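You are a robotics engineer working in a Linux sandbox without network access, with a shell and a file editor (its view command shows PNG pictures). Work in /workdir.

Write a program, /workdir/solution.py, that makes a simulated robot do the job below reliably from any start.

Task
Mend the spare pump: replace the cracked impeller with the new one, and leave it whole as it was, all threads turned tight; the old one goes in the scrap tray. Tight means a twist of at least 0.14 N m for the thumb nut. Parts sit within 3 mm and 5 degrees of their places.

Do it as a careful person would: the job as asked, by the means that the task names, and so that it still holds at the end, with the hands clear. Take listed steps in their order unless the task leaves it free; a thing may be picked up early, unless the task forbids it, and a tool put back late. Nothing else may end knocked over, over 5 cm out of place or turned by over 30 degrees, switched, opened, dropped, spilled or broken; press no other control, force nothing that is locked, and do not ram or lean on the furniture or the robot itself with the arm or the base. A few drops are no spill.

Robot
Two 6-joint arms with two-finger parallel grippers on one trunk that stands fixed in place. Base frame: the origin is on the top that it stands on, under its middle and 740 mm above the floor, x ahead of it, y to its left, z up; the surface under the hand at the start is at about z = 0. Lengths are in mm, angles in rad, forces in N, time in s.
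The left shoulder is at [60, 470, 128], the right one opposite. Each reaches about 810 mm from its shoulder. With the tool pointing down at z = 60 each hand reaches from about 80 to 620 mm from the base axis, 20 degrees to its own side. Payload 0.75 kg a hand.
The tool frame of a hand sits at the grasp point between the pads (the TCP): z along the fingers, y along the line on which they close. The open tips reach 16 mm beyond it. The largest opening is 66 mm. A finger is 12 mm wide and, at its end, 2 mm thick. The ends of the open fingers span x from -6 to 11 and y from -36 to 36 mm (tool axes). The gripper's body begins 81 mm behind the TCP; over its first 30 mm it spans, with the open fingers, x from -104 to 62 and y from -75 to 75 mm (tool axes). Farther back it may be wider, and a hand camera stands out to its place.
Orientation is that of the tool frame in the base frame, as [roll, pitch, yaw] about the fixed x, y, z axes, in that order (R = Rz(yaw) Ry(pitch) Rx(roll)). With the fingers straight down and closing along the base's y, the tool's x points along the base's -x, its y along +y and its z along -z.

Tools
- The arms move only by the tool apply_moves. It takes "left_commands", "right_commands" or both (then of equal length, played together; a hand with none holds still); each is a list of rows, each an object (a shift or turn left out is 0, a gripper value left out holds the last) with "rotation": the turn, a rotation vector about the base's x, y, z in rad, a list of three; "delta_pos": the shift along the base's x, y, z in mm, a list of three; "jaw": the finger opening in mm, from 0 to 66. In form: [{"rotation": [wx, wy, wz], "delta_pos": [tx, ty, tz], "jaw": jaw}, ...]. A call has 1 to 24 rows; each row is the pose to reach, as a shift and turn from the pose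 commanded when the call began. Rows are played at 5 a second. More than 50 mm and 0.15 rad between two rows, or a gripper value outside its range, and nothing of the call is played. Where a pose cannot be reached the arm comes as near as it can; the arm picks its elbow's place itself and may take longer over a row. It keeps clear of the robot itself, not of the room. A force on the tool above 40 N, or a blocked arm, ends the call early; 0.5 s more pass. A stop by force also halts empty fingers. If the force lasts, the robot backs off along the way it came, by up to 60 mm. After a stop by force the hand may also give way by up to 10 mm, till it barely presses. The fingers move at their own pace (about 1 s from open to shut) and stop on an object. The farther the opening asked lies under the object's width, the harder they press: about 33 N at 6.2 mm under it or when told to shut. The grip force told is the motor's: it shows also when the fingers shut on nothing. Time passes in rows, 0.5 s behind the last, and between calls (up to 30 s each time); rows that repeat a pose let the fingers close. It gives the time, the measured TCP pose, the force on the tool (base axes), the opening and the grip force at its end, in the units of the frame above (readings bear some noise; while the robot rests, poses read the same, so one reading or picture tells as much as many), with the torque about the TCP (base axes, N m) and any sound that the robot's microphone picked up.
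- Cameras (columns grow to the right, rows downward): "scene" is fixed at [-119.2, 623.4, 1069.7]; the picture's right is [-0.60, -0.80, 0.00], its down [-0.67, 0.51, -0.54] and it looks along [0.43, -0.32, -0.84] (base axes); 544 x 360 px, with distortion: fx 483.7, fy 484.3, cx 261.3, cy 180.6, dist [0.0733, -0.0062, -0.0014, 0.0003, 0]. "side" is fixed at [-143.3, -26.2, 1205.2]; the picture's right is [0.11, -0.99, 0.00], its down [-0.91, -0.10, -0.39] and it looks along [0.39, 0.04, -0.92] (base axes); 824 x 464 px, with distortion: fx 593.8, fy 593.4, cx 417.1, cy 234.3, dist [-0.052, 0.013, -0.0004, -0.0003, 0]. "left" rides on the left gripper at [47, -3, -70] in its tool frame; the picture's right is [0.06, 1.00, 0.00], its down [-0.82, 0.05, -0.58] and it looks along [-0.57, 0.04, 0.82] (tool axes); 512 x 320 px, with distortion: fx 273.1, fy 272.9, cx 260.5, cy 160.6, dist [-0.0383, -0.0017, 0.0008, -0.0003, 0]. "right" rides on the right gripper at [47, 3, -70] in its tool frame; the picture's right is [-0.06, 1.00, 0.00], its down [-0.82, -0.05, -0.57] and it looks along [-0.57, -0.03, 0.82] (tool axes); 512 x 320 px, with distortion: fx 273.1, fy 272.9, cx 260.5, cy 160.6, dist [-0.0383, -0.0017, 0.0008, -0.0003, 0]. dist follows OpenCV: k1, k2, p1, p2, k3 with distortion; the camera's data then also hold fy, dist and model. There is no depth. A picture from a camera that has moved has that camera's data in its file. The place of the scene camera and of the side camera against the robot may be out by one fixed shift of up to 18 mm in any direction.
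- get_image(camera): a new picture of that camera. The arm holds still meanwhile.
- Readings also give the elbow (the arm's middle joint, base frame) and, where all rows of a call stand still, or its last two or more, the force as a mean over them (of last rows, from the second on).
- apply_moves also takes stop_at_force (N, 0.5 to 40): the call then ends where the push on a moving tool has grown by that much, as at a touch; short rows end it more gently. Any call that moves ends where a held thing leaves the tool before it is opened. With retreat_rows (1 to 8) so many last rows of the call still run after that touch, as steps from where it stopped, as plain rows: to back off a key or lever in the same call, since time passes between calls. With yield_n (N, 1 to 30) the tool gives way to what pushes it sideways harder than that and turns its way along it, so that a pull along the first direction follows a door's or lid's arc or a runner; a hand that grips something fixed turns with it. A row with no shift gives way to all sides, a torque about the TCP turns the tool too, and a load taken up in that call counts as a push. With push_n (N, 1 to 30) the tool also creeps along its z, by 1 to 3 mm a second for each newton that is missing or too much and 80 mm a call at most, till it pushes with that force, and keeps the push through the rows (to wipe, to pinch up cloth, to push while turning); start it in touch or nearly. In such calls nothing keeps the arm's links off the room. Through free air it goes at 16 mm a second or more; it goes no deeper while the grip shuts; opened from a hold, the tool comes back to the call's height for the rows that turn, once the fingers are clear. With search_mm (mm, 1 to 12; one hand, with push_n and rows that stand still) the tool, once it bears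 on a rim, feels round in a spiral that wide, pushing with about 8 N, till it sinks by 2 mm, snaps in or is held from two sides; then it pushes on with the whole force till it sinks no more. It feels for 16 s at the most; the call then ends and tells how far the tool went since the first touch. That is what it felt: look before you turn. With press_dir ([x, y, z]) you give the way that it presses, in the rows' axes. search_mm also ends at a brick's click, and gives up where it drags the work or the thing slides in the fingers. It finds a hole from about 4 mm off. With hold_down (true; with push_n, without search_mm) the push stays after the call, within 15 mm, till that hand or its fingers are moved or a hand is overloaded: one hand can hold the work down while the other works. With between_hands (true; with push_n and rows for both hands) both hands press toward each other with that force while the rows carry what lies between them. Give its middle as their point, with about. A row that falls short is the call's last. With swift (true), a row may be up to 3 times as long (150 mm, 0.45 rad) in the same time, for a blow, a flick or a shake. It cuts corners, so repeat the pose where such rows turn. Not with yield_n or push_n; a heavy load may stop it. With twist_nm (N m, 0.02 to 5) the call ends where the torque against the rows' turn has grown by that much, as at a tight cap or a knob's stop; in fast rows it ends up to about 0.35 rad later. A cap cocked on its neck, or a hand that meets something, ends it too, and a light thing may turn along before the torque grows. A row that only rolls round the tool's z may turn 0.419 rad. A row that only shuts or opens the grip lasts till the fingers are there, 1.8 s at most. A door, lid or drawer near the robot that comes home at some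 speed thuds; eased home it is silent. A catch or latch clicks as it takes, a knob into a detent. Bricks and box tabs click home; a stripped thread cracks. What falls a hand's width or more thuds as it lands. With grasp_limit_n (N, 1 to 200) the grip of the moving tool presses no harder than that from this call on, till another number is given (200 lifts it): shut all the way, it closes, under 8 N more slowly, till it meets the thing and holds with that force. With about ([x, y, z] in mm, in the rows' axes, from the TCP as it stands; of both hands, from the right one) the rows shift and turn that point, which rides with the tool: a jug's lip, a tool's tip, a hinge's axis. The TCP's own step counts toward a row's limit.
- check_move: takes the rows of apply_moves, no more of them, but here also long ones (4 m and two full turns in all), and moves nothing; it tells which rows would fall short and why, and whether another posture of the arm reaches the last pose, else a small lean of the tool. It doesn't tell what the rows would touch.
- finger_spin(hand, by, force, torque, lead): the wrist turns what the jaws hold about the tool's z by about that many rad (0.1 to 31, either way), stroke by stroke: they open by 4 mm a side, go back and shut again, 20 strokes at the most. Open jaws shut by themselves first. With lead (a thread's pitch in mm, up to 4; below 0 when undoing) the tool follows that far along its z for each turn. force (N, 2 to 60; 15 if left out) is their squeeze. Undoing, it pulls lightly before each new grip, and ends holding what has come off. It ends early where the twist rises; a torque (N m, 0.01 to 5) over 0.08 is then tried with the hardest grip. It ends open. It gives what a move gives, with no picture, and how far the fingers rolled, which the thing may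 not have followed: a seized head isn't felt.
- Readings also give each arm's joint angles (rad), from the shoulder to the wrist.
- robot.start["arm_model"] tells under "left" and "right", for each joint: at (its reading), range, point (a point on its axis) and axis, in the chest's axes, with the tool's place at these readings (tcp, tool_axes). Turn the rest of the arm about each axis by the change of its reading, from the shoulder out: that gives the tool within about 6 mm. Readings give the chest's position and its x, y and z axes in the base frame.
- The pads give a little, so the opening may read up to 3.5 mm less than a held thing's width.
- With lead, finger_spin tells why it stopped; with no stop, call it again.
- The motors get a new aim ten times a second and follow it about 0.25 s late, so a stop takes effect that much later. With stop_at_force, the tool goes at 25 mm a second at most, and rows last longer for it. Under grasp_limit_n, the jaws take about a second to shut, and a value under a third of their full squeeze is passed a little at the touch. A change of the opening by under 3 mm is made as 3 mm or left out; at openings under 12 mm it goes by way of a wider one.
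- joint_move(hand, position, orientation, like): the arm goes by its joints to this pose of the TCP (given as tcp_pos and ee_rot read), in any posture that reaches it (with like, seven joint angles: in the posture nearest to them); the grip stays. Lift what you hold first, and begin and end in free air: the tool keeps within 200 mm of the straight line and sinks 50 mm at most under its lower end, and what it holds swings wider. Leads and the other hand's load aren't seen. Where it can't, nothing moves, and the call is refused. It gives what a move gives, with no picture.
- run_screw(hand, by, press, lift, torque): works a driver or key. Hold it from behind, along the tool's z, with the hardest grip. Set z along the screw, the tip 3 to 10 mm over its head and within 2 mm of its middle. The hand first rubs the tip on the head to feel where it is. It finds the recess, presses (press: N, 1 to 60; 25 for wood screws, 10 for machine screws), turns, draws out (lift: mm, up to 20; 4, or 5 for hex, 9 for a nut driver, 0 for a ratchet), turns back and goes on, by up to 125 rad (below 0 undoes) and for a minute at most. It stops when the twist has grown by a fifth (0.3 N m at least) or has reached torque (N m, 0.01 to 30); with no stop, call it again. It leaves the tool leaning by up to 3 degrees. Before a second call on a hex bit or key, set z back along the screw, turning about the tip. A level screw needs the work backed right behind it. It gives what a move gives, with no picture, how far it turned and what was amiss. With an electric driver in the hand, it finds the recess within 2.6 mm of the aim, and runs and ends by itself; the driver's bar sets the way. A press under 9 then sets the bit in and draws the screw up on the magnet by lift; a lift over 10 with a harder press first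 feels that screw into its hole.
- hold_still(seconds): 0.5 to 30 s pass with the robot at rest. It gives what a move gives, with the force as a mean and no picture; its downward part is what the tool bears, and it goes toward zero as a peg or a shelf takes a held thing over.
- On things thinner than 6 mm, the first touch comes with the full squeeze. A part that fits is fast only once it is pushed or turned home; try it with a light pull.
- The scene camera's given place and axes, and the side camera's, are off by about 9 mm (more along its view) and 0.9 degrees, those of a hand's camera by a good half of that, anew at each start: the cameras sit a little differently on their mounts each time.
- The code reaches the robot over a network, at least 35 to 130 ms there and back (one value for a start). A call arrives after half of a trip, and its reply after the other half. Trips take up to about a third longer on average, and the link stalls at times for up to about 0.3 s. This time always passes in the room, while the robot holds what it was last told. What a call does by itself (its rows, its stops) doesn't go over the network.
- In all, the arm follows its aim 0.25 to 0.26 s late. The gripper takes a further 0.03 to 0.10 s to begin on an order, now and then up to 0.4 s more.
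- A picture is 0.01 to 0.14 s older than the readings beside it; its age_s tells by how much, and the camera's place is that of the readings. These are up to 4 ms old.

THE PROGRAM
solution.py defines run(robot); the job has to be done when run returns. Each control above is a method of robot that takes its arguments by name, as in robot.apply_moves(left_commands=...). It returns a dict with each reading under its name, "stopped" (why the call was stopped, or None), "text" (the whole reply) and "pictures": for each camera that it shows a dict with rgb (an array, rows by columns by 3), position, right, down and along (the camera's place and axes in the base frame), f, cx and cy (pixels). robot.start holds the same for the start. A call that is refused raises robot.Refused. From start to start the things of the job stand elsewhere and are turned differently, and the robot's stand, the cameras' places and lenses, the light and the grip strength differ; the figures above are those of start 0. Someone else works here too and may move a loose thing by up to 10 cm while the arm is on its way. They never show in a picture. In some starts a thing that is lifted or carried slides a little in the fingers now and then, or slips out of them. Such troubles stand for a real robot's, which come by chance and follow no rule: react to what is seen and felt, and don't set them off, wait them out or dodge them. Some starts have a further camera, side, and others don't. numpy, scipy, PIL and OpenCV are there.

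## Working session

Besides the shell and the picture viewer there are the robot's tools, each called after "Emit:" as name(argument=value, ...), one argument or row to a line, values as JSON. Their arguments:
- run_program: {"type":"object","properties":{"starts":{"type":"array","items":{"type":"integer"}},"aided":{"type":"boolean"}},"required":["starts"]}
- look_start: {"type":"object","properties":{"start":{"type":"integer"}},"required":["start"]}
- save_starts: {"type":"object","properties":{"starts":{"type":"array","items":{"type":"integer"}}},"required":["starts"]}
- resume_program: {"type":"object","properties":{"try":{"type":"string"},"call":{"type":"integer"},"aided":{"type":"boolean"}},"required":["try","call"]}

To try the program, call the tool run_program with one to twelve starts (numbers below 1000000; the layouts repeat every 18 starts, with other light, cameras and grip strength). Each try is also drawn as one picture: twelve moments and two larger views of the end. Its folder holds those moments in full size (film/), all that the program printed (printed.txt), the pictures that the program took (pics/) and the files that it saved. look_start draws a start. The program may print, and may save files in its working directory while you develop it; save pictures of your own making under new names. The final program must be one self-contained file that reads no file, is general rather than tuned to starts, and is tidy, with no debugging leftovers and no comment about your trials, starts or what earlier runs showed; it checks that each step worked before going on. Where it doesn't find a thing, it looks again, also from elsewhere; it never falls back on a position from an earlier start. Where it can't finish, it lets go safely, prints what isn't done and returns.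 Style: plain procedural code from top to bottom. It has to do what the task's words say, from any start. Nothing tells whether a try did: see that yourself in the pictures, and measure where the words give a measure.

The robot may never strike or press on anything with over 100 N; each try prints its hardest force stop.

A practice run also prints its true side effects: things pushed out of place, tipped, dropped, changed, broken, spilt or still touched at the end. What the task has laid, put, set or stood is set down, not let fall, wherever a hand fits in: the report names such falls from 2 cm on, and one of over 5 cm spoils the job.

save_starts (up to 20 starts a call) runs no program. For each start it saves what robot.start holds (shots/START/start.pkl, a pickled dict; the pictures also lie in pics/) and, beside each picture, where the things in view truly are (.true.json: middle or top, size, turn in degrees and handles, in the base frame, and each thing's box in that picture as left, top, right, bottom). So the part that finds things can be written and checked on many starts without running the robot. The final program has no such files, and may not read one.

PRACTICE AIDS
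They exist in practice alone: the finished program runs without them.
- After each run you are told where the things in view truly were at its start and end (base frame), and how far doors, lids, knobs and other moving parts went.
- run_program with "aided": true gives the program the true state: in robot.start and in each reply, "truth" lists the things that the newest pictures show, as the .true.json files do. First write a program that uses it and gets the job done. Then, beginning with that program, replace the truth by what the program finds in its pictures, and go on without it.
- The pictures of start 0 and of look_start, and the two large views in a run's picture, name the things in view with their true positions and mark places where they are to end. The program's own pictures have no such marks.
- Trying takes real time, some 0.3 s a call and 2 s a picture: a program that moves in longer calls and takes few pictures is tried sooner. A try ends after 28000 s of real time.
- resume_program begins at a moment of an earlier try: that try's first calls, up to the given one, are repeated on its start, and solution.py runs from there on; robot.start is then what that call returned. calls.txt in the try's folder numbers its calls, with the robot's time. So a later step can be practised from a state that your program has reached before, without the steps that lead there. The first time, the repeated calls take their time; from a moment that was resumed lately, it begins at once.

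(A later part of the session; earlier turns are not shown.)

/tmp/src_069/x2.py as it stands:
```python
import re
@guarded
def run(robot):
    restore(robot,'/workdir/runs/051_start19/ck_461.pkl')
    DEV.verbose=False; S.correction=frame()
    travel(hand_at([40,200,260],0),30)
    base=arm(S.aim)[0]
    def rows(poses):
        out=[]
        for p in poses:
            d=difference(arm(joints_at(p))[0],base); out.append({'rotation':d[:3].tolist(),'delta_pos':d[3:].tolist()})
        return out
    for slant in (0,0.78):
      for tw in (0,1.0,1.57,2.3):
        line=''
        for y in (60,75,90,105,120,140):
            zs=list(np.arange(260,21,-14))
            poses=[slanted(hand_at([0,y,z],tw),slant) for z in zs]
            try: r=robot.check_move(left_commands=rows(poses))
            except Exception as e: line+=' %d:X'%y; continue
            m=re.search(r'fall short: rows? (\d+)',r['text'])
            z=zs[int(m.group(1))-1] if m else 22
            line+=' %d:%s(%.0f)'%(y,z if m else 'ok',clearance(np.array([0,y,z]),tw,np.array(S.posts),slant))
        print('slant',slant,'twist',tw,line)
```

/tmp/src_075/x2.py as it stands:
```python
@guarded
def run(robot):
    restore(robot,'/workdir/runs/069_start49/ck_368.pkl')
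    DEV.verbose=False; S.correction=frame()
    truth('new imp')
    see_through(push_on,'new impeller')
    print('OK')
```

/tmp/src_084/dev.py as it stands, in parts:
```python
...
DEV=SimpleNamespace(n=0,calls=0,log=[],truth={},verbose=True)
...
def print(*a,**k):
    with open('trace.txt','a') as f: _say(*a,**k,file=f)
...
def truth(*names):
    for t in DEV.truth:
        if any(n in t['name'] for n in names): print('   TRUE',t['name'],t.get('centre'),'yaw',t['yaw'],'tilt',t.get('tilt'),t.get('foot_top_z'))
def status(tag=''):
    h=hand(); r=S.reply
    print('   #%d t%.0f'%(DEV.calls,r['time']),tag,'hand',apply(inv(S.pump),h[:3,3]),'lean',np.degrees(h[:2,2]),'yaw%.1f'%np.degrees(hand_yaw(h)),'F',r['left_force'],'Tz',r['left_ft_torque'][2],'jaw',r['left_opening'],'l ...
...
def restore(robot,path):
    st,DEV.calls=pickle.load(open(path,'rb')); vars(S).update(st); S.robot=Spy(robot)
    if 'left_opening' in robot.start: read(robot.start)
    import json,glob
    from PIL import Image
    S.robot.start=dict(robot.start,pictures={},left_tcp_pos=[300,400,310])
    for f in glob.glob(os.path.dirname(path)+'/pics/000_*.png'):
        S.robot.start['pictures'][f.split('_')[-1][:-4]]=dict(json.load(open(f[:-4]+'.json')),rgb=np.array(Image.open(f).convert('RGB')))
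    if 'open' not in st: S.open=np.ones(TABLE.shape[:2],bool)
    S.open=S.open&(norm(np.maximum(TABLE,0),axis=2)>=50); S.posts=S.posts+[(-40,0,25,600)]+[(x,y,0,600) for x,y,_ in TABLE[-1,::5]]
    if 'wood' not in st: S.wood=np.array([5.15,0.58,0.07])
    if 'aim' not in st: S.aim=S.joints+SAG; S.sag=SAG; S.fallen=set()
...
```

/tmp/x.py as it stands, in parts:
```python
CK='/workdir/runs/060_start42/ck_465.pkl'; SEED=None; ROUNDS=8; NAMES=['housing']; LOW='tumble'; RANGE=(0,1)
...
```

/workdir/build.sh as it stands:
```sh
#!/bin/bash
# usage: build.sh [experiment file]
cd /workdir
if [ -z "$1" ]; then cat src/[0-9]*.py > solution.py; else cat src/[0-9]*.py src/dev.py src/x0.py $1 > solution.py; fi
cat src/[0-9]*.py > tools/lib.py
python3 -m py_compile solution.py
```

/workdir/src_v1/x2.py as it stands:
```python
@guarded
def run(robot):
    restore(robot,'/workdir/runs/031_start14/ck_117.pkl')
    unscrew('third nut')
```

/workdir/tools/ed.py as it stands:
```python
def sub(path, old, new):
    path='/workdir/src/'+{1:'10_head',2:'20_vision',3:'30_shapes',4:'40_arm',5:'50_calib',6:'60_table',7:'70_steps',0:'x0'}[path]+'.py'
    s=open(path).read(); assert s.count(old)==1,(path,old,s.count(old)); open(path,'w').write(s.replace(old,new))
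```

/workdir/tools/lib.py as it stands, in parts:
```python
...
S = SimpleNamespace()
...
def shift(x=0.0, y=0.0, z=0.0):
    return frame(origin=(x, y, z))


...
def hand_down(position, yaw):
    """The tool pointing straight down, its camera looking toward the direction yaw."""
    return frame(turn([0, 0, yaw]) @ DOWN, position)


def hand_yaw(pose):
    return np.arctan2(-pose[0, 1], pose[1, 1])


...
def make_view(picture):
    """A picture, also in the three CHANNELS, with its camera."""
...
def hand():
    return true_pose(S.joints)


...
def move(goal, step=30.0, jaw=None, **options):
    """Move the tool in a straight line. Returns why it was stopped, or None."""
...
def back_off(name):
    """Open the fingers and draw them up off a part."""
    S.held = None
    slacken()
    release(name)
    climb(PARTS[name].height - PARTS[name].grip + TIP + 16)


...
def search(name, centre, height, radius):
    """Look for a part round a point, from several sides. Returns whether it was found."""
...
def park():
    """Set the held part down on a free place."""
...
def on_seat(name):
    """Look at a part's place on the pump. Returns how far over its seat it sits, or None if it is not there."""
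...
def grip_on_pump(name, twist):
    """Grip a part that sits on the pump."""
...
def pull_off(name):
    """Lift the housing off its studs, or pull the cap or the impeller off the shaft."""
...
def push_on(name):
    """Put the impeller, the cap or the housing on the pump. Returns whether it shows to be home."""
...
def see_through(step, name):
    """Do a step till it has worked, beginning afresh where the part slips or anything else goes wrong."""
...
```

```bash
cd /workdir && sed -n '/CK 379/,/CK 426/p' runs/085_start59/trace.txt | cut -c1-220; grep -H "on_seat cap" runs/0[5-9][0-9]_*/trace.txt | awk '$6>0.5' | cut -c1-150
```

```text
CK 379 == push_on cap 
   #383 fit_resting cap share 1.20 [262.54  19.34  -0.  ] moved [-0.78  0.12  0.  ] tilt 0 yaw 41.6
   #385 fit_resting cap share 1.20 [263.64  19.59   0.01] moved [1.11 0.25 0.  ] tilt 0 yaw 38.5
   #388 t638 roll(1.35,)  hand [ 126.92 -127.47  188.92] lean [ 0.53 -0.42] yaw-65.3 F [-1.2, 2.6, -3.8] Tz -0.01 jaw 28.0 lead [ 1.1 -1.6 15.7]
   #392 fit_resting cap share 1.20 [263.02  19.28   0.02] moved [-0.63 -0.31  0.  ] tilt 0 yaw 40.0
   #394 t645 line_up()  hand [ 126.02 -126.75   33.08] lean [0.01 0.04] yaw-66.1 F [-0.7, 1.9, 1.7] Tz 0.02 jaw 28.0 lead [ 3.6 -1.3 -0.1]
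   #396 t647 lower_to(17.52,) 1.0 hand [ 126.41 -127.6    17.88] lean [0.01 0.04] yaw-66.1 F [-0.3, 1.8, 3.7] Tz 0.04 jaw 28.0 lead [ 3.2 -0.4 -0.8]
   #397 t648 grasp() 1.0 hand [ 128.71 -126.54   17.88] lean [0.15 0.1 ] yaw-65.9 F [0.8, -1.8, 5.7] Tz 0.04 jaw 13.5 lead [ 0.9 -1.4 -0.8]
   #400 t653 roll(-0.95,)  hand [ 123.86 -123.52  187.92] lean [ 0.27 -0.32] yaw-12.3 F [-0.4, 0.8, -2.8] Tz 0.02 jaw 13.5 lead [ 2.3  0.  15.9]
   #404 pump fit 0.90 [-0.04  0.01 -0.01] [0.37 0.07 0.61]
   #404 fit_grip cap share 1.00 [ 1.87  0.12 16.51] tilt [-0.62  0.14] yaw 74.3
   #408 t665 line_up(17.5, 0.4)  hand [  2.09  -0.62 136.44] lean [ 0.48 -0.15] yaw-22.2 F [0.0, -1.0, 2.3] Tz 0.04 jaw 13.5 lead [ 2.5 -1.3 -0.8]
   #409 pump fit 0.86 [ 0.04 -0.06 -0.03] [-0.2   0.23 -0.76]
   #409 fit_grip cap share 1.00 [ 2.04  0.16 16.21] tilt [-0.88  0.13] yaw 74.5
   #412 t671 line_up(17.5, 0.4)  hand [  1.91  -0.65 136.36] lean [ 0.79 -0.11] yaw-21.8 F [0.1, -1.6, 1.6] Tz 0.03 jaw 13.5 lead [ 2.5 -1.5 -0.8]
   #417 t676 feel_down(109.1,) -1.4 hand [  2.96  -0.84 123.91] lean [ 0.95 -0.37] yaw-21.9 F [0.1, 0.3, 11.2] Tz 0.02 jaw 13.5 lead [ 1.4 -1.2 -4.6]
   #426 pump fit 0.81 [ 0.    0.13 -0.04] [0.29 0.09 0.55]
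   #426 on_seat cap rise 1.059183594959208 shares [0.81 1.   1.   1.  ]
CK 426 == push_on housing 
runs/051_start4/trace.txt:   #503 on_seat cap rise 1.0344181080854895 shares [0.76 1.   1.   1.  ]
runs/056_start7/trace.txt:   #342 on_seat cap rise None shares [0.94 0.18 0.16 0.16 0.   0.   0.31]
runs/060_start40/trace.txt:   #427 on_seat cap rise 1.0832768741206849 shares [0.83 1.   1.   1.  ]
runs/069_start44/trace.txt:   #422 on_seat cap rise 0.7428577969807151 shares [0.83 1.   1.   1.  ]
runs/069_start46/trace.txt:   #417 on_seat cap rise 0.813427345461335 shares [0.87 1.   1.   1.  ]
runs/085_start59/trace.txt:   #426 on_seat cap rise 1.059183594959208 shares [0.81 1.   1.   1.  ]
```

```bash
cd /workdir && cat src/x2.py; for r in 060_start40 069_start44 069_start46 069_start45 085_start58; do echo == $r; grep -B4 "on_seat cap" runs/$r/trace.txt | cut -c1-200; grep -A3 "== pull_off cap" runs/$r/trace.txt | head -0; done
```

```text
import re
@guarded
def run(robot):
    restore(robot,'/workdir/runs/060_start42/ck_465.pkl')
    DEV.verbose=False; S.correction=frame()
    travel(hand_at([40,200,260],0),30)
    base=arm(S.aim)[0]
    for bearing,z in ((120,185),(90,185),(40,185),(120,260),(90,40)):
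        b=np.radians(bearing); line=''
        for rel in range(-180,180,20):
            yaw=b+np.pi+np.radians(rel); ds=list(np.arange(200,60,-7))
            P=[hand_down([d*np.cos(b),d*np.sin(b),z],yaw) for d in ds]
            if abs(twist_of(P[8]))>2.6: continue
            pre=[hand_at([40,200,260],twist_of(P[0])*k) for k in (0.5,1)]
            try:
                rows=[]
                for p in pre+P:
                    d=difference(arm(joints_at(p))[0],base); rows.append({'rotation':d[:3].tolist(),'delta_pos':d[3:].tolist()})
                r=robot.check_move(left_commands=rows)
            except Exception as e: line+=' %d:X'%rel; continue
            m=re.search(r'fall short: rows? (\d+)',r['text'])
            i=int(m.group(1))-3 if m else len(ds)-1
            line+=' %d:%s(%.0f)'%(rel,ds[i] if i>=0 else 'pre',clearance(P[i][:3,3],twist_of(P[i]),np.array(S.posts)))
        print('bearing',bearing,'z',z,line)
== 060_start40
   #414 apply_moves | the left tool went since the first touch: [-2.3, 0.5, -6.5] / heard: snap / stopped in row 4 (left hand): it sank and bears again, or is held from two sides; the commanded pose i
   #415 t668 feel_down(109.1,) -1.0 hand [  0.03   0.22 123.01] lean [ 0.85 -0.82] yaw-11.6 F [-0.4, -1.1, 7.6] Tz -0.01 jaw 13.7 lead [-0.   0.  -2.5]
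   #420 apply_moves | heard: pop
   #427 pump fit 0.83 [-0.06  0.14  0.1 ] [ 0.38 -0.13 -0.08]
   #427 on_seat cap rise 1.0832768741206849 shares [0.83 1.   1.   1.  ]
== 069_start44
   #399 fit_grip cap share 1.00 [ 0.14 -0.06 17.47] tilt [-0.05 -0.15] yaw -153.4
   #403 t700 line_up(17.5, 0.4)  hand [ -0.24  -0.33 137.54] lean [-0.14 -0.18] yaw-14.7 F [0.4, -2.7, 1.4] Tz -0.02 jaw 13.6 lead [ 2.9 -0.8 -0.5]
   #409 t707 feel_down(109.1,) -1.7 hand [  0.44   0.04 124.92] lean [ 0.28 -0.62] yaw-14.8 F [-0.1, 1.4, 9.9] Tz 0.01 jaw 13.6 lead [ 2.2 -1.1 -6.3]
   #422 pump fit 0.83 [0.1  0.25 0.01] [-0.19 -0.02 -0.43]
   #422 on_seat cap rise 0.7428577969807151 shares [0.83 1.   1.   1.  ]
== 069_start46
   #404 fit_grip cap share 0.90 [ 1.   -0.03 15.26] tilt [ 0.53 -0.16] yaw 144.4
   #405 apply_moves | heard: snap
   #413 apply_moves | heard: pop
   #417 pump fit 0.87 [-0.08  0.16  0.06] [0.3  0.3  0.97]
   #417 on_seat cap rise 0.813427345461335 shares [0.87 1.   1.   1.  ]
== 069_start45
   #433 t711 line_up(17.5, 0.4)  hand [ -0.07  -0.36 140.86] lean [-0.41 -0.18] yaw-24.3 F [1.6, -5.3, 1.6] Tz 0.02 jaw 13.4 lead [ 3.  -0.9 -0.2]
   #440 t719 feel_down(109.1,) -2.5 hand [  0.74   0.12 125.31] lean [-0.16 -1.  ] yaw-24.2 F [0.6, -3.1, 9.8] Tz 0.03 jaw 13.4 lead [ 2.1 -1.2 -8. ]
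   #444 apply_moves | heard: snap
   #456 pump fit 0.88 [-0.06 -0.05 -0.14] [-0.06 -0.32 -0.47]
   #456 on_seat cap rise -0.24340220532984347 shares [0.88 1.   1.   0.46]
== 085_start58
   #412 t676 line_up(17.5, 0.4)  hand [  0.14  -0.   136.78] lean [-0.21  0.46] yaw-11.0 F [1.9, -1.3, 0.7] Tz 0.02 jaw 13.8 lead [ 2.9 -0.6 -0.6]
   #417 t682 feel_down(109.1,) 0.3 hand [  0.88   0.18 125.15] lean [ 0.23 -0.34] yaw-10.8 F [0.4, -0.5, 9.5] Tz 0.04 jaw 13.8 lead [ 2.1 -0.7 -6. ]
   #418 apply_moves | heard: snap
   #429 pump fit 0.87 [-0.13 -0.    0.1 ] [ 0.38 -0.12  0.18]
   #429 on_seat cap rise -0.11070225485440233 shares [0.87 1.   1.   1.  ]
```

```bash
cd /workdir && cat > tools/snd.py <<'E'
import sys,glob,re
for r in sys.argv[1:]:
  for d in sorted(glob.glob('/workdir/runs/%s_*'%r),key=lambda d:int(d.split('start')[-1])):
    out=''
    for l in open(d+'/trace.txt'):
        m=re.search(r'== (\w+) (.*)',l)
        if m and m.group(1) not in('park','tighten'): out+=' | '+m.group(1)[:4]+' '+m.group(2).strip()[:3]
        m=re.search(r'#(\d+).*heard: ([a-z, ]+)',l)
        if m: out+=' %s#%s'%(m.group(2).strip().upper(),m.group(1))
        m=re.search(r'on_seat (cap|new impeller|housing) rise (\S+)',l)
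        if m: out+=' r'+m.group(2)[:4]
    print(d.split('/')[-1],re.sub(r' \| (unsc|scre) \w+(?= \||$)','',out))
E
python3 tools/snd.py 060 069 085 | cut -c1-330
```

```text
060_start19  | pull hou | pull cap POP#264 | pull old | scra old | push new r0.26 | push cap SNAP#413 r-0.1 | push hou r0.09
060_start27  | pull hou | pull cap POP#272 | pull old | scra old | push new r3.19 | let_  | push new r0.38 | push cap SNAP#512 r-0.0 | push hou r0.01
060_start33  | pull hou | pull cap POP#269 | pull old | scra old | push new r0.59 | push cap SNAP#425 r0.08 | push hou r0.15
060_start34  | pull hou | pull cap POP#243 | pull old | scra old | push new r0.83 | push cap SNAP#398 r-0.1 | push hou r0.11
060_start35  | pull hou | pull cap POP#253 | pull old | scra old | push new r0.88 | push cap SNAP#408 r-0.2 | push hou r0.10
060_start36  | pull hou | pull cap POP#263 | pull old | scra old | push new r0.33 | push cap SNAP#405 r-0.3 | push hou r0.00
060_start37  | let_ thi | find thi | pull hou | pull cap POP#282 | pull old | scra old | push new r0.92 | push cap SNAP#440 r0.01 | push hou THUD#466 | let_ hou | find hou | push hou r0.17 | scre sec THUD#688 | let_ sec | find sec | put_ thi | put_ thi | put_ thi
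060_start38  | pull hou | pull cap POP#254 | pull old | scra old | let_ old | find old THUD#307 | let_  | push new r2.24 | let_  | push new r0.57 | push cap SNAP#482 r-0.0 | push hou r0.12
060_start39  | pull hou | pull cap POP#256 | pull old | scra old | push new r2.47 | let_  | push new r0.27 | push cap SNAP#436 POP#442 SNAP#446 r0.20 | push hou r0.10
060_start40  | pull hou | pull cap POP#270 | pull old | scra old | push new r0.54 | push cap SNAP#414 POP#420 r1.08 | push hou r0.16
060_start41  | pull hou | pull cap POP#259 | pull old | scra old | push new r0.34 | push cap SNAP#437 POP#442 SNAP#444 r-0.3 | push hou r0.05
060_start42  | pull hou | pull cap POP#276 | pull old | scra old | push new r0.14 | push cap SNAP#452 r-0.1 | push hou r0.10
069_start38  | unsc fir THUD#78 | let_ fir | find fir | pull hou | pull cap POP#287 | scra old | pull old | push new r0.09 | push cap SNAP#448 r-0.0 | push hou r0.15 | put_ fir | put_ fir | let_ sec
069_start43  | pull hou | pull cap POP#256 | scra old | pull old | push new r0.47 | push cap SNAP#406 r-0.2 | push hou r0.13
069_start44  | pull hou | pull cap POP#252 | scra old | pull old | push new r1.38 | push cap r0.74 | push hou r0.13
069_start45  | pull hou | pull cap POP#256 | scra old | pull old | push new r0.46 | push cap SNAP#444 r-0.2 | push hou r0.11
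069_start46  | pull hou | pull cap POP#262 | scra old | pull old | push new r0.34 | push cap SNAP#405 POP#413 r0.81 | push hou r0.11
069_start47  | pull hou | pull cap POP#246 | scra old | pull old | push new r0.56 | push cap SNAP#400 r0.09 | push hou r-0.0
069_start48  | pull hou | pull cap POP#255 | scra old | pull old | push new r0.70 | push cap | put_ cap SNAP#452 r-0.1 | push hou r0.02
069_start49  | pull hou | pull cap POP#259 | scra old | pull old | push new | let_ new | find new rNone | push new | put_ new | let_  | push new | put_ new | let_  | push new | put_ new | let_ 
069_start50  | pull hou | pull cap POP#266 | scra old | pull old | push new r0.56 | push cap SNAP#433 r-0.2 | push hou r0.07 | put_ fir
069_start51  | pull hou | pull cap POP#244 | scra old | pull old | push new r0.59 | push cap SNAP#404 r0.00 | push hou r0.11
069_start52  | pull hou | pull cap POP#282 | scra old | pull old | push new r0.63 | push cap SNAP#462 r-0.0 | push hou r0.18 | let_ thi | find thi
069_start53  | pull hou | pull cap POP#265 | scra old | pull old | push new r0.46 | push cap SNAP#435 r-0.0 | push hou r0.16
085_start54  | pull hou | pull cap POP#263 | scra old | pull old | push new r0.34 | push cap SNAP#419 r0.08 | push hou r0.07
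085_start55  | pull hou | pull cap POP#258 | scra old | pull old | push new r0.22 | push cap SNAP#445 r-0.0 | push hou r0.22
085_start56  | pull hou | pull cap POP#235 | scra old | pull old | push new r0.28 | push cap SNAP#428 r-0.0 | push hou r0.17
085_start57  | pull hou | pull cap POP#262 | scra old | pull old | push new r0.68 | push cap SNAP#421 r-0.1 | push hou r0.07
085_start58  | pull hou | pull cap POP#256 | scra old | pull old | push new r0.35 | push cap SNAP#418 r-0.1 | push hou r0.07
085_start59  | pull hou | pull cap POP#271 | scra old | pull old | push new r0.00 | push cap r1.05 | push hou r0.09
085_start60  | pull hou | pull cap POP#257 | scra old | pull old | push new r0.34 | push cap SNAP#417 r-0.0 | push hou r0.03
085_start61  | pull hou | pull cap POP#265 | scra old | pull old | push new r0.35 | push cap SNAP#411 r-0.0 | push hou r0.12
085_start62  | pull hou | pull cap POP#262 | scra old | pull old | push new r0.32 | push cap SNAP#440 r-0.0 | push hou r0.18
085_start63  | pull hou | pull cap POP#266 | scra old | pull old | push new r0.31 | push cap SNAP#447 r0.08 | push hou r0.00
085_start64  | pull hou | pull cap POP#263 | scra old | pull old | push new r0.70 | push cap SNAP#444 r-0.0 | push hou r0.07
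085_start65  | pull hou | pull cap POP#241 | scra old | pull old | push new r0.47 | push cap SNAP#398 r-0.2 | push hou r0.08
```

```bash
cd /workdir && cat > src/x6.py <<'E'
def press(force):
    for _ in range(40):
        x, y, z = S.reply["left_force"]
        if z > force or move(shift(0.15 * x, 0.15 * y, -np.clip((force - z) / 4, 1, 4)) @ hand(), 2):
            return
        status('press T%s'%S.reply['left_ft_torque']); S.robot.get_image(camera='left'); truth('cap','new imp')
@guarded
def run(robot):
    restore(robot,CK)
    DEV.verbose=False
    print(push_on('cap')); print([k for k in S.reply]); truth('cap','new imp')
    for k in range(2):
        grip_on_pump('cap',0.9); press(39); back_off('cap'); on_seat('cap'); truth('cap','new imp')
E
cat > tools/mk.sh <<'E'
#!/bin/bash
# mk.sh XFILE RUN CK [extra python]
( echo "CK='/workdir/runs/$2/ck_$3.pkl'; ${4:-pass}"; cat /workdir/src/$1.py ) > /tmp/x.py; /workdir/build.sh /tmp/x.py
E
chmod +x tools/mk.sh; tools/mk.sh x6 085_start59 379
```

```text
(no output)
```

Emit:
resume_program(
  try="085_start59",
  call=379,
  aided=true,
)

```text
start 59: the program ran to its end; ended at 739 s after 114 calls; force stops 2, the hardest at 41 N; side effects: none; picture: runs/086_start59/film.png
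truly, at the start (base frame, mm): new impeller middle [82.0, 283.0, 11.0], turned -67.0 degrees; pump housing middle [145.0, 150.0, 117.0], turned -90.0 degrees; thumb nut middle [198.0, 150.0, 132.0], turned -90.0 degrees; thumb nut middle [130.0, 194.0, 132.0], turned -90.0 degrees; thumb nut middle [130.0, 106.0, 132.0], turned -90.0 degrees; scrap top [289.0, 147.0, 4.0], turned -80.0 degrees; leaflet middle [392.0, 472.0, 133.0], turned -71.0 degrees
truly, at the end (base frame, mm): new impeller middle [150.0, 150.0, 96.0], turned -90.0 degrees; pump housing middle [152.0, -23.0, 34.0], turned -98.0 degrees; shaft cap middle [150.0, 150.0, 113.0], turned -96.0 degrees; thumb nut middle [176.0, 287.0, 8.0], turned 145.0 degrees; thumb nut middle [20.0, 214.0, 8.0], turned -43.0 degrees; thumb nut middle [235.0, 278.0, 8.0], turned -122.0 degrees; cracked impeller middle [279.0, 157.0, 15.0], turned -67.0 degrees; scrap top [289.0, 147.0, 4.0], turned -80.0 degrees; scrap tray middle [289.0, 147.0, 14.0], turned -80.0 degrees; leaflet middle [392.0, 472.0, 133.0], turned -71.0 degrees
```

```bash
cd /workdir && cut -c1-240 runs/086*/trace.txt | tail -n +12
```

```text
   #409 fit_grip cap share 0.93 [ 4.32  0.04 15.43] tilt [-0.79  0.32] yaw 46.4
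   #411 t669 line_up(17.5, 0.4)  hand [  3.65  -1.91 135.9 ] lean [0.89 0.06] yaw-26.3 F [-0.4, -2.3, 1.7] Tz 0.0 jaw 13.5 lead [ 2.5 -1.5 -0.8]
   #413 t672 feel_down(109.1,) 5.3 hand [  4.1   -1.14 129.94] lean [ 0.98 -0.33] yaw-26.3 F [0.1, 0.4, 10.1] Tz -0.01 jaw 13.5 lead [ 2.  -2.2 -3.9]
   #414 fit_grip cap share 1.00 [ 4.09  0.04 15.78] tilt [-0.41  0.33] yaw 46.4
   #415 apply_moves | the left tool went since the first touch: [-1.2, -0.7, -6.3] / stopped in row 4 (left hand): it sank and bears again, or is held from two sides; the commanded pose is now the measured one
   #416 t678 feel_down(109.1,) -1.6 hand [  3.55  -1.83 123.35] lean [ 1.3  -1.32] yaw-26.1 F [-0.3, 0.7, 8.9] Tz 0.02 jaw 13.5 lead [-0.1  0.4 -2.5]
   #417 t679 press T[0.38, 0.08, 0.03] hand [  3.87  -1.63 123.64] lean [ 1.5  -1.69] yaw-26.2 F [-1.0, 3.8, 15.3] Tz 0.03 jaw 13.5 lead [-0.5  0.3 -6.8]
   TRUE new impeller [150.0, 150.0, 96.0] yaw -90.0 tilt 1 [85.0, 108.0]
   TRUE shaft cap [150.0, 150.0, 114.0] yaw -95.0 tilt 2 [107.0, 120.0]
   #419 t680 press T[0.49, 0.09, 0.02] hand [  3.46  -1.51 123.18] lean [ 1.43 -1.88] yaw-26.2 F [-2.1, 7.2, 20.6] Tz 0.02 jaw 13.5 lead [ -0.2   0.9 -10. ]
   TRUE new impeller [150.0, 150.0, 96.0] yaw -90.0 tilt 0 [85.0, 107.0]
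   TRUE shaft cap [150.0, 150.0, 114.0] yaw -95.0 tilt 2 [107.0, 120.0]
   #421 t681 press T[0.53, 0.14, 0.02] hand [  3.51  -1.79 124.15] lean [ 1.57 -2.49] yaw-26.3 F [-2.8, 5.5, 23.0] Tz 0.02 jaw 13.5 lead [ -0.6   2.3 -13.3]
   TRUE new impeller [150.0, 150.0, 96.0] yaw -90.0 tilt 0 [85.0, 107.0]
   TRUE shaft cap [150.0, 150.0, 114.0] yaw -95.0 tilt 2 [107.0, 120.0]
   #423 t682 press T[0.56, 0.15, -0.03] hand [  3.43  -1.48 124.09] lean [ 1.64 -2.77] yaw-26.3 F [-3.0, 6.4, 25.3] Tz -0.03 jaw 13.5 lead [ -1.    2.9 -14.9]
   TRUE new impeller [150.0, 150.0, 96.0] yaw -90.0 tilt 0 [85.0, 107.0]
   TRUE shaft cap [150.0, 150.0, 114.0] yaw -95.0 tilt 3 [107.0, 120.0]
   #425 t683 press T[0.59, 0.2, 0.01] hand [  3.46  -1.66 124.01] lean [ 1.72 -3.1 ] yaw-26.3 F [-1.6, 5.6, 29.3] Tz 0.01 jaw 13.5 lead [ -1.4   4.1 -16. ]
   TRUE new impeller [150.0, 150.0, 96.0] yaw -90.0 tilt 0 [85.0, 107.0]
   TRUE shaft cap [150.0, 150.0, 114.0] yaw -95.0 tilt 3 [107.0, 120.0]
   #427 apply_moves | heard: snap
   #427 t684 press T[0.62, 0.16, 0.03] hand [  3.33  -1.16 123.82] lean [ 1.73 -3.16] yaw-26.3 F [-0.3, 3.0, 28.3] Tz 0.03 jaw 13.5 lead [ -1.6   4.5 -16.8]
   TRUE new impeller [150.0, 150.0, 96.0] yaw -90.0 tilt 0 [85.0, 107.0]
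   TRUE shaft cap [150.0, 150.0, 114.0] yaw -95.0 tilt 3 [107.0, 120.0]
   #429 apply_moves | heard: pop
   #429 t685 press T[0.57, 0.19, -0.02] hand [  3.37  -1.34 123.74] lean [ 1.8  -3.49] yaw-26.2 F [-1.1, 3.3, 32.1] Tz -0.02 jaw 13.5 lead [ -1.7   5.1 -17.6]
   TRUE new impeller [150.0, 150.0, 96.0] yaw -90.0 tilt 0 [85.0, 107.0]
   TRUE shaft cap [150.0, 150.0, 114.0] yaw -95.0 tilt 3 [107.0, 120.0]
   #434 on_seat cap rise 0.3823957484768954 shares [0.88 1.   1.   1.  ]
True
['stopped', 'text', 'time', 'left_tcp_pos', 'left_ee_rot', 'left_force', 'left_ft_torque', 'left_opening', 'left_grip_force', 'left_joint angles', 'left_elbow', 'right_tcp_pos', 'right_ee_rot', 'right_force', 'right_ft_torque', 'right_openi
   TRUE new impeller [150.0, 150.0, 96.0] yaw -90.0 tilt 0 [85.0, 107.0]
   TRUE shaft cap [150.0, 150.0, 115.0] yaw -97.0 tilt 0 [109.0, 121.0]
   #438 t693 line_up()  hand [  0.42   0.42 141.54] lean [0.09 0.14] yaw-24.9 F [0.2, -1.1, 2.8] Tz 0.04 jaw 28.5 lead [ 2.5 -1.3 -0.8]
   #441 t696 lower_to(125.48,) 1.0 hand [  0.61  -0.52 125.61] lean [ 0.13 -0.02] yaw-24.9 F [0.5, -0.5, 2.6] Tz 0.02 jaw 28.5 lead [ 2.2 -0.3 -1.9]
   #442 t698 grasp() 1.0 hand [  0.78   0.16 124.49] lean [0.12 0.03] yaw-25.0 F [-0.1, -1.7, 5.7] Tz -0.03 jaw 13.5 lead [ 2.1 -1.  -0.8]
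   #443 t699 press T[0.22, 0.05, 0.03] hand [  0.88  -0.23 124.49] lean [ 0.14 -0.08] yaw-25.0 F [-0.1, 2.6, 14.1] Tz 0.03 jaw 13.5 lead [ 2.  -0.8 -4.8]
   TRUE new impeller [150.0, 150.0, 96.0] yaw -90.0 tilt 0 [85.0, 107.0]
   TRUE shaft cap [150.0, 150.0, 114.0] yaw -97.0 tilt 0 [108.0, 120.0]
   #445 apply_moves | heard: snap
   #445 t701 press T[0.29, 0.05, 0.01] hand [  0.87  -0.21 124.24] lean [ 0.28 -0.64] yaw-25.0 F [-1.6, 3.9, 17.9] Tz 0.01 jaw 13.5 lead [ 1.9 -0.4 -8.5]
   TRUE new impeller [150.0, 150.0, 96.0] yaw -90.0 tilt 0 [85.0, 107.0]
   TRUE shaft cap [150.0, 150.0, 114.0] yaw -97.0 tilt 1 [107.0, 120.0]
   #447 t702 press T[0.47, 0.05, 0.02] hand [  0.88  -0.28 123.94] lean [ 0.4  -1.14] yaw-25.0 F [-1.2, 7.9, 28.1] Tz 0.02 jaw 13.5 lead [  1.6   0.4 -12.2]
   TRUE new impeller [150.0, 150.0, 96.0] yaw -90.0 tilt 0 [85.0, 107.0]
   TRUE shaft cap [150.0, 150.0, 114.0] yaw -97.0 tilt 0 [107.0, 120.0]
   #449 apply_moves | heard: pop
   #449 t703 press T[0.61, 0.06, 0.04] hand [  0.8    0.03 123.65] lean [ 0.49 -1.53] yaw-24.9 F [-2.6, 6.4, 34.5] Tz 0.04 jaw 13.5 lead [  1.5   1.3 -14.5]
   TRUE new impeller [150.0, 150.0, 96.0] yaw -90.0 tilt 0 [85.0, 107.0]
   TRUE shaft cap [150.0, 150.0, 114.0] yaw -96.0 tilt 1 [107.0, 120.0]
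   #451 t704 press T[0.57, 0.05, 0.07] hand [  0.65   0.63 123.19] lean [ 0.5  -1.58] yaw-25.0 F [-0.9, 4.7, 32.8] Tz 0.07 jaw 13.5 lead [  1.2   1.8 -15.2]
   TRUE new impeller [150.0, 150.0, 96.0] yaw -90.0 tilt 0 [85.0, 107.0]
   TRUE shaft cap [150.0, 150.0, 114.0] yaw -96.0 tilt 1 [107.0, 120.0]
   #453 t705 press T[0.66, 0.07, 0.06] hand [  0.77   0.15 123.59] lean [ 0.57 -1.86] yaw-25.0 F [-1.7, 5.7, 36.9] Tz 0.06 jaw 13.5 lead [  1.    3.  -17.1]
   TRUE new impeller [150.0, 150.0, 96.0] yaw -90.0 tilt 0 [85.0, 107.0]
   TRUE shaft cap [150.0, 150.0, 114.0] yaw -96.0 tilt 1 [108.0, 120.0]
   #455 t706 press T[0.58, 0.08, 0.06] hand [  0.72   0.36 123.47] lean [ 0.62 -2.09] yaw-25.0 F [-1.4, 5.6, 38.5] Tz 0.06 jaw 13.5 lead [  0.8   3.7 -17.9]
   TRUE new impeller [150.0, 150.0, 96.0] yaw -90.0 tilt 0 [85.0, 107.0]
   TRUE shaft cap [150.0, 150.0, 114.0] yaw -96.0 tilt 1 [108.0, 120.0]
   #457 apply_moves | stopped in row 1 (left hand): the force on the tool passed its limit at 40 N (the readings are from after the stop); the commanded pose is now the measured one
   #459 apply_moves | heard: snap
   #461 on_seat cap rise -0.24436807163739616 shares [0.86 1.   1.   1.  ]
   TRUE new impeller [150.0, 150.0, 96.0] yaw -90.0 tilt 0 [85.0, 107.0]
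   TRUE shaft cap [150.0, 150.0, 113.0] yaw -97.0 tilt 0 [107.0, 119.0]
   #468 t721 line_up()  hand [  0.65  -0.25 142.5 ] lean [ 0.09 -0.01] yaw-24.8 F [0.2, -1.9, 1.2] Tz 0.01 jaw 27.5 lead [ 2.5 -1.3 -0.8]
   #471 t724 lower_to(124.86,) 1.0 hand [  0.47   0.26 124.8 ] lean [ 0.15 -0.29] yaw-24.8 F [0.0, -0.6, 2.7] Tz 0.01 jaw 27.5 lead [ 2.6 -1.7 -2.8]
   #472 t726 grasp() 1.0 hand [  1.     0.09 124.52] lean [ 0.13 -0.41] yaw-24.9 F [0.0, -1.5, 5.8] Tz 0.04 jaw 13.5 lead [ 2.1 -1.5 -2.5]
   #473 t727 press T[0.27, -0.01, -0.04] hand [  1.04  -0.1  124.29] lean [ 0.17 -0.58] yaw-24.9 F [-1.4, 1.0, 13.9] Tz -0.04 jaw 13.5 lead [ 2.  -1.5 -6.3]
   TRUE new impeller [150.0, 150.0, 96.0] yaw -90.0 tilt 0 [85.0, 107.0]
   TRUE shaft cap [150.0, 150.0, 113.0] yaw -97.0 tilt 0 [107.0, 119.0]
   #475 t728 press T[0.3, -0.01, -0.01] hand [  0.91   0.41 123.65] lean [ 0.24 -0.85] yaw-24.9 F [-1.5, 5.7, 21.1] Tz -0.01 jaw 13.5 lead [ 1.9 -1.8 -9.6]
   TRUE new impeller [150.0, 150.0, 96.0] yaw -90.0 tilt 0 [85.0, 107.0]
   TRUE shaft cap [150.0, 150.0, 113.0] yaw -96.0 tilt 1 [107.0, 119.0]
   #477 t730 press T[0.33, 0.09, 0.0] hand [  1.03  -0.05 124.04] lean [ 0.41 -1.58] yaw-24.9 F [-1.3, 6.0, 27.1] Tz 0.0 jaw 13.5 lead [  1.5  -0.4 -13.9]
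   TRUE new impeller [150.0, 150.0, 96.0] yaw -90.0 tilt 0 [85.0, 107.0]
   TRUE shaft cap [150.0, 150.0, 113.0] yaw -96.0 tilt 0 [107.0, 119.0]
   #479 t731 press T[0.67, 0.14, 0.02] hand [  1.04  -0.13 123.65] lean [ 0.49 -1.91] yaw-24.9 F [-1.9, 6.9, 34.0] Tz 0.02 jaw 13.5 lead [  1.3   0.7 -16.5]
   TRUE new impeller [150.0, 150.0, 96.0] yaw -90.0 tilt 0 [85.0, 107.0]
   TRUE shaft cap [150.0, 150.0, 113.0] yaw -96.0 tilt 0 [107.0, 119.0]
   #481 apply_moves | heard: pop
   #481 t732 press T[0.59, 0.1, 0.07] hand [  0.86   0.58 123.01] lean [ 0.54 -2.13] yaw-24.8 F [-1.8, 5.8, 35.2] Tz 0.07 jaw 13.5 lead [  1.2   1.1 -17.1]
   TRUE new impeller [150.0, 150.0, 96.0] yaw -90.0 tilt 0 [85.0, 107.0]
   TRUE shaft cap [150.0, 150.0, 113.0] yaw -96.0 tilt 1 [107.0, 119.0]
   #483 t732 press T[0.66, 0.13, 0.09] hand [  0.96   0.19 123.69] lean [ 0.6  -2.36] yaw-24.8 F [-2.8, 6.5, 36.9] Tz 0.09 jaw 13.5 lead [  0.8   2.4 -18.7]
   TRUE new impeller [150.0, 150.0, 96.0] yaw -90.0 tilt 0 [85.0, 107.0]
   TRUE shaft cap [150.0, 150.0, 113.0] yaw -96.0 tilt 1 [107.0, 119.0]
   #485 t733 press T[0.49, 0.1, 0.12] hand [  0.76   1.   123.  ] lean [ 0.62 -2.47] yaw-24.8 F [-1.3, 3.5, 34.6] Tz 0.12 jaw 13.5 lead [  0.5   2.6 -18.9]
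   TRUE new impeller [150.0, 150.0, 96.0] yaw -90.0 tilt 0 [85.0, 107.0]
   TRUE shaft cap [150.0, 150.0, 113.0] yaw -96.0 tilt 1 [107.0, 120.0]
   #487 t734 press T[0.54, 0.09, 0.07] hand [  0.95   0.22 123.7 ] lean [ 0.7 -2.8] yaw-24.8 F [-1.3, 2.4, 36.9] Tz 0.07 jaw 13.5 lead [  0.1   4.  -20.7]
   TRUE new impeller [150.0, 150.0, 96.0] yaw -90.0 tilt 0 [85.0, 107.0]
   TRUE shaft cap [150.0, 150.0, 113.0] yaw -96.0 tilt 1 [107.0, 120.0]
   #489 apply_moves | stopped in row 1 (left hand): the force on the tool passed its limit at 41 N (the readings are from after the stop); the commanded pose is now the measured one
   #491 apply_moves | heard: snap
   #493 on_seat cap rise -0.3299556803464867 shares [0.89 1.   1.   1.  ]
   TRUE new impeller [150.0, 150.0, 96.0] yaw -90.0 tilt 0 [85.0, 107.0]
   TRUE shaft cap [150.0, 150.0, 113.0] yaw -96.0 tilt 0 [107.0, 119.0]
```

```bash
cd /workdir && grep "^\['stopped" runs/086*/trace.txt; cat runs/0[4-8]*/trace.txt | grep -o "heard: [^/]*" | sort | uniq -c | sort -rn | head -20; cat runs/0[5-8]*/trace.txt | grep "get_image |" | cut -d'|' -f2 | sed 's/[0-9]\+/N/g' | sort | uniq -c | sort -rn | head
```

```text
['stopped', 'text', 'time', 'left_tcp_pos', 'left_ee_rot', 'left_force', 'left_ft_torque', 'left_opening', 'left_grip_force', 'left_joint angles', 'left_elbow', 'right_tcp_pos', 'right_ee_rot', 'right_force', 'right_ft_torque', 'right_opening', 'right_grip_force', 'right_joint angles', 'right_elbow', "left joints allow a turn about the tool's z of", 'chest position', 'chest axes', 'truth', 'pictures']
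     93 heard: pop
     77 heard: snap
     37 heard: thud
     11 heard: thud 
      7 heard: snap 
      3 heard: thud, thud
      1 heard: thud, thud, thud, thud
      1 heard: thud, thud, thud
```

```bash
cd /workdir/tools && python3 - <<'E'
from ed import sub
sub(4,'''def read(reply):
    """Take in the readings of a reply."""
    S.reply = reply
''','''def listen(reply):
    """Keep track of whether the cap was last heard to snap on or to pop off."""
    for line in reply["text"].splitlines():
        if line.startswith("heard") and ("snap" in line or "pop" in line):
            S.snapped = line.rfind("snap") > line.rfind("pop")
    return reply


def read(reply):
    """Take in the readings of a reply."""
    S.reply = listen(reply)
''')
sub(4,'''make_view(S.robot.get_image(camera="left")["pictures"]["left"])''','''make_view(listen(S.robot.get_image(camera="left"))["pictures"]["left"])''')
sub(5,'''S.places, S.tray, S.idle, S.width = {}, None, [], 0''','''S.places, S.tray, S.idle, S.width, S.snapped = {}, None, [], 0, False''')
sub(7,'''    """Push the held part down in short steps, giving way sideways, till it bears this force."""
    for _ in range(40):
        x, y, z = S.reply["left_force"]
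        if z > force or move(shift(0.15 * x, 0.15 * y, -np.clip((force - z) / 4, 1, 4)) @ hand(), 2):
            return
''','''    """Push the held part down in short steps till it bears this force, or the cap snaps on.

    The hand gives way sideways but is kept upright, as the soft joints would tilt it and prise the cap off.
    """
    for _ in range(40):
        x, y, z = S.reply["left_force"]
        goal = hand()[:3, 3] + [0.15 * x, 0.15 * y, -np.clip((force - z) / 4, 1, 3)]
        if z > force or (S.held == "cap" and S.snapped) or move(hand_down(goal, hand_yaw(hand())), 2):
            return
''')
sub(7,'''    """Put the impeller, the cap or the housing on the pump. Returns whether it shows to be home."""''','''    """Put the impeller, the cap or the housing on the pump. Returns whether it is home."""''')
sub(7,'''    return rise is not None and rise < 1.5
''','''    return rise is not None and rise < 1.5 and (S.snapped or name != "cap")
''')
E
cd /workdir; sed -i "s/    if 'wood' not in st:/    if 'snapped' not in st: S.snapped=False\n    if 'wood' not in st:/" src/dev.py
cat > src/x6.py <<'E'
_move=move
def move(*a,**k):
    r=_move(*a,**k)
    if traceback.extract_stack()[-2].name=='press': status('press T%s'%S.reply['left_ft_torque'])
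    return r
@guarded
def run(robot):
    restore(robot,CK)
    DEV.verbose=False
    for name in NAMES:
        see_through(push_on,name); truth('cap','new imp')
    for k in range(ROUNDS):
        pull_off('cap'); print('snapped',S.snapped); park(); see_through(push_on,'cap'); truth('cap','new imp')
E
tools/mk.sh x6 085_start59 379 "NAMES=['cap']; ROUNDS=3"
```

```text
(no output)
```

Emit:
resume_program(
  try="085_start59",
  call=379,
  aided=true,
)

```text
start 59: the program ran to its end; ended at 945 s after 243 calls; force stops 0; side effects: none; picture: runs/087_start59/film.png
truly, at the start (base frame, mm): new impeller middle [82.0, 283.0, 11.0], turned -67.0 degrees; pump housing middle [145.0, 150.0, 117.0], turned -90.0 degrees; thumb nut middle [198.0, 150.0, 132.0], turned -90.0 degrees; thumb nut middle [130.0, 194.0, 132.0], turned -90.0 degrees; thumb nut middle [130.0, 106.0, 132.0], turned -90.0 degrees; scrap top [289.0, 147.0, 4.0], turned -80.0 degrees; leaflet middle [392.0, 472.0, 133.0], turned -71.0 degrees
truly, at the end (base frame, mm): new impeller middle [150.0, 150.0, 96.0], turned -90.0 degrees; pump housing middle [152.0, -23.0, 34.0], turned -98.0 degrees; shaft cap middle [150.0, 150.0, 114.0], turned -93.0 degrees; thumb nut middle [176.0, 287.0, 8.0], turned 145.0 degrees; thumb nut middle [20.0, 214.0, 8.0], turned -43.0 degrees; thumb nut middle [235.0, 278.0, 8.0], turned -122.0 degrees; cracked impeller middle [279.0, 157.0, 15.0], turned -67.0 degrees; scrap top [289.0, 147.0, 4.0], turned -80.0 degrees; scrap tray middle [289.0, 147.0, 14.0], turned -80.0 degrees; leaflet middle [392.0, 472.0, 133.0], turned -71.0 degrees
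```

```bash
cd /workdir && grep -E "press|heard|TRUE|on_seat|feel_down\(109|snapped|FAILED|Error" runs/087*/trace.txt | cut -c1-200
```

```text
   #417 t677 feel_down(109.1,) 4.1 hand [  2.91  -1.59 129.54] lean [ 0.71 -0.32] yaw-25.9 F [-0.6, 0.8, 11.1] Tz 0.0 jaw 13.5 lead [ 1.6 -0.6 -4.3]
   #419 apply_moves | the left tool went since the first touch: [-0.2, 0.4, -0.9] / heard: snap / stopped in row 4 (left hand): it sank and bears again, or is held from two sides; the commanded pose i
   #421 t681 feel_down(109.1,) -1.7 hand [  2.74  -0.87 123.64] lean [ 0.9  -0.69] yaw-25.8 F [-1.5, 3.3, 12.4] Tz 0.03 jaw 13.5 lead [-0.3 -0.2 -5.6]
   #425 on_seat cap rise 0.08018811434968143 shares [0.87 1.   1.   1.  ]
   TRUE new impeller [150.0, 150.0, 96.0] yaw -90.0 tilt 2 [84.0, 108.0]
   TRUE shaft cap [150.0, 150.0, 114.0] yaw -93.0 tilt 0 [108.0, 120.0]
   #434 apply_moves | heard: pop
snapped False
   #486 t766 feel_down(109.1,) -1.1 hand [  1.84  -0.62 124.31] lean [ 0.72 -0.54] yaw-25.0 F [-1.0, 1.7, 12.3] Tz 0.03 jaw 13.5 lead [ 2.2 -1.5 -4.4]
   #487 apply_moves | heard: snap
   #487 t767 press T[-0.04, -0.03, -0.01] hand [  1.15  -0.36 122.97] lean [ 0.38 -0.27] yaw-25.2 F [-2.0, 4.6, 12.1] Tz -0.01 jaw 13.5 lead [ 2.7 -1.4 -6. ]
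   #491 on_seat cap rise -0.001732565592178048 shares [0.85 1.   1.   1.  ]
   TRUE new impeller [150.0, 150.0, 96.0] yaw -90.0 tilt 2 [84.0, 108.0]
   TRUE shaft cap [150.0, 150.0, 114.0] yaw -96.0 tilt 0 [108.0, 120.0]
   #507 apply_moves | heard: pop
snapped False
   #553 t855 feel_down(109.1,) 4.6 hand [  4.14   0.19 131.45] lean [ 0.73 -0.26] yaw-22.9 F [-0.4, 0.5, 8.7] Tz 0.04 jaw 13.5 lead [ 0.4 -2.7 -2.5]
   #555 apply_moves | the left tool went since the first touch: [-1.9, -0.9, -6.5] / heard: snap / stopped in row 4 (left hand): it sank and bears again, or is held from two sides; the commanded pose 
   #557 t865 feel_down(109.1,) -1.3 hand [  2.29  -0.87 125.18] lean [ 1.33 -1.24] yaw-22.1 F [-0.5, 3.0, 11.2] Tz 0.0 jaw 13.5 lead [-0.   0.1 -4.6]
   #561 on_seat cap rise 0.01444384874015725 shares [0.87 1.   1.   1.  ]
   TRUE new impeller [150.0, 150.0, 96.0] yaw -90.0 tilt 1 [85.0, 108.0]
   TRUE shaft cap [150.0, 150.0, 114.0] yaw -94.0 tilt 0 [108.0, 120.0]
   #569 apply_moves | heard: pop
snapped False
   #616 t940 feel_down(109.1,) -1.3 hand [  1.19  -0.32 124.14] lean [0.2  0.29] yaw-23.4 F [0.2, 0.3, 8.2] Tz -0.02 jaw 13.5 lead [ 1.5 -1.6 -1.7]
   #617 t941 press T[0.19, 0.01, 0.02] hand [  1.14  -0.12 124.24] lean [0.22 0.18] yaw-23.5 F [-1.3, 3.5, 15.0] Tz 0.02 jaw 13.5 lead [ 1.6 -1.7 -4.8]
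   #618 apply_moves | heard: snap
   #618 t942 press T[0.24, -0.01, 0.05] hand [  1.38   0.19 123.19] lean [-0.08 -0.6 ] yaw-23.5 F [-0.2, 2.3, 16.3] Tz 0.05 jaw 13.5 lead [ 1.2 -1.5 -6.7]
   #622 on_seat cap rise -0.16910975848003318 shares [0.87 1.   1.   1.  ]
   TRUE new impeller [150.0, 150.0, 96.0] yaw -90.0 tilt 1 [85.0, 108.0]
   TRUE shaft cap [150.0, 150.0, 114.0] yaw -93.0 tilt 0 [108.0, 120.0]
```

```bash
cd /workdir && grep -H "heard: pop" runs/07[0-9]*/trace.txt runs/08[0-3]*/trace.txt | cut -c1-100; grep "== push_on" runs/069_start44/trace.txt runs/069_start46/trace.txt runs/060_start27/trace.txt runs/060_start39/trace.txt runs/060_start38/trace.txt; tools/mk.sh x6 069_start44 $(grep "== push_on new" runs/069_start44/trace.txt | head -1 | cut -d' ' -f2) "NAMES=['new impeller','cap']; ROUNDS=2"
```

```text
runs/069_start44/trace.txt:CK 316 == push_on new impeller 
runs/069_start44/trace.txt:CK 367 == push_on cap 
runs/069_start44/trace.txt:CK 422 == push_on housing 
runs/069_start46/trace.txt:CK 322 == push_on new impeller 
runs/069_start46/trace.txt:CK 370 == push_on cap 
runs/069_start46/trace.txt:CK 417 == push_on housing 
runs/060_start27/trace.txt:CK 341 == push_on new impeller 
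runs/060_start27/trace.txt:CK 434 == push_on new impeller 
runs/060_start27/trace.txt:CK 463 == push_on cap 
runs/060_start27/trace.txt:CK 524 == push_on housing 
runs/060_start39/trace.txt:CK 318 == push_on new impeller 
runs/060_start39/trace.txt:CK 376 == push_on new impeller 
runs/060_start39/trace.txt:CK 396 == push_on cap 
runs/060_start39/trace.txt:CK 448 == push_on housing 
runs/060_start38/trace.txt:CK 357 == push_on new impeller 
runs/060_start38/trace.txt:CK 415 == push_on new impeller 
runs/060_start38/trace.txt:CK 440 == push_on cap 
runs/060_start38/trace.txt:CK 496 == push_on housing 
```

Emit:
resume_program(
  try="069_start44",
  call=316,
  aided=true,
)

```text
start 44: the program ran to its end; ended at 889 s after 236 calls; force stops 0; side effects: none; picture: runs/088_start44/film.png
truly, at the start (base frame, mm): new impeller middle [225.0, 276.0, 11.0], turned 4.0 degrees; pump housing middle [195.0, 100.0, 117.0], turned -90.0 degrees; thumb nut middle [248.0, 100.0, 132.0], turned -90.0 degrees; thumb nut middle [180.0, 144.0, 132.0], turned -90.0 degrees; thumb nut middle [180.0, 56.0, 132.0], turned -90.0 degrees; scrap top [185.0, -120.0, 4.0], turned -90.0 degrees; leaflet middle [397.0, 334.0, 133.0], turned -90.0 degrees
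truly, at the end (base frame, mm): new impeller middle [200.0, 100.0, 96.0], turned -91.0 degrees; pump housing middle [-5.0, 163.0, 34.0], turned -122.0 degrees; shaft cap middle [200.0, 100.0, 114.0], turned -90.0 degrees; thumb nut middle [153.0, 235.0, 8.0], turned 178.0 degrees; thumb nut middle [321.0, 53.0, 8.0], turned -37.0 degrees; thumb nut middle [83.0, 259.0, 8.0], turned 177.0 degrees; cracked impeller middle [178.0, -104.0, 15.0], turned -90.0 degrees; scrap top [185.0, -120.0, 4.0], turned -90.0 degrees; scrap tray middle [185.0, -120.0, 14.0], turned -90.0 degrees; leaflet middle [397.0, 334.0, 133.0], turned -90.0 degrees
```

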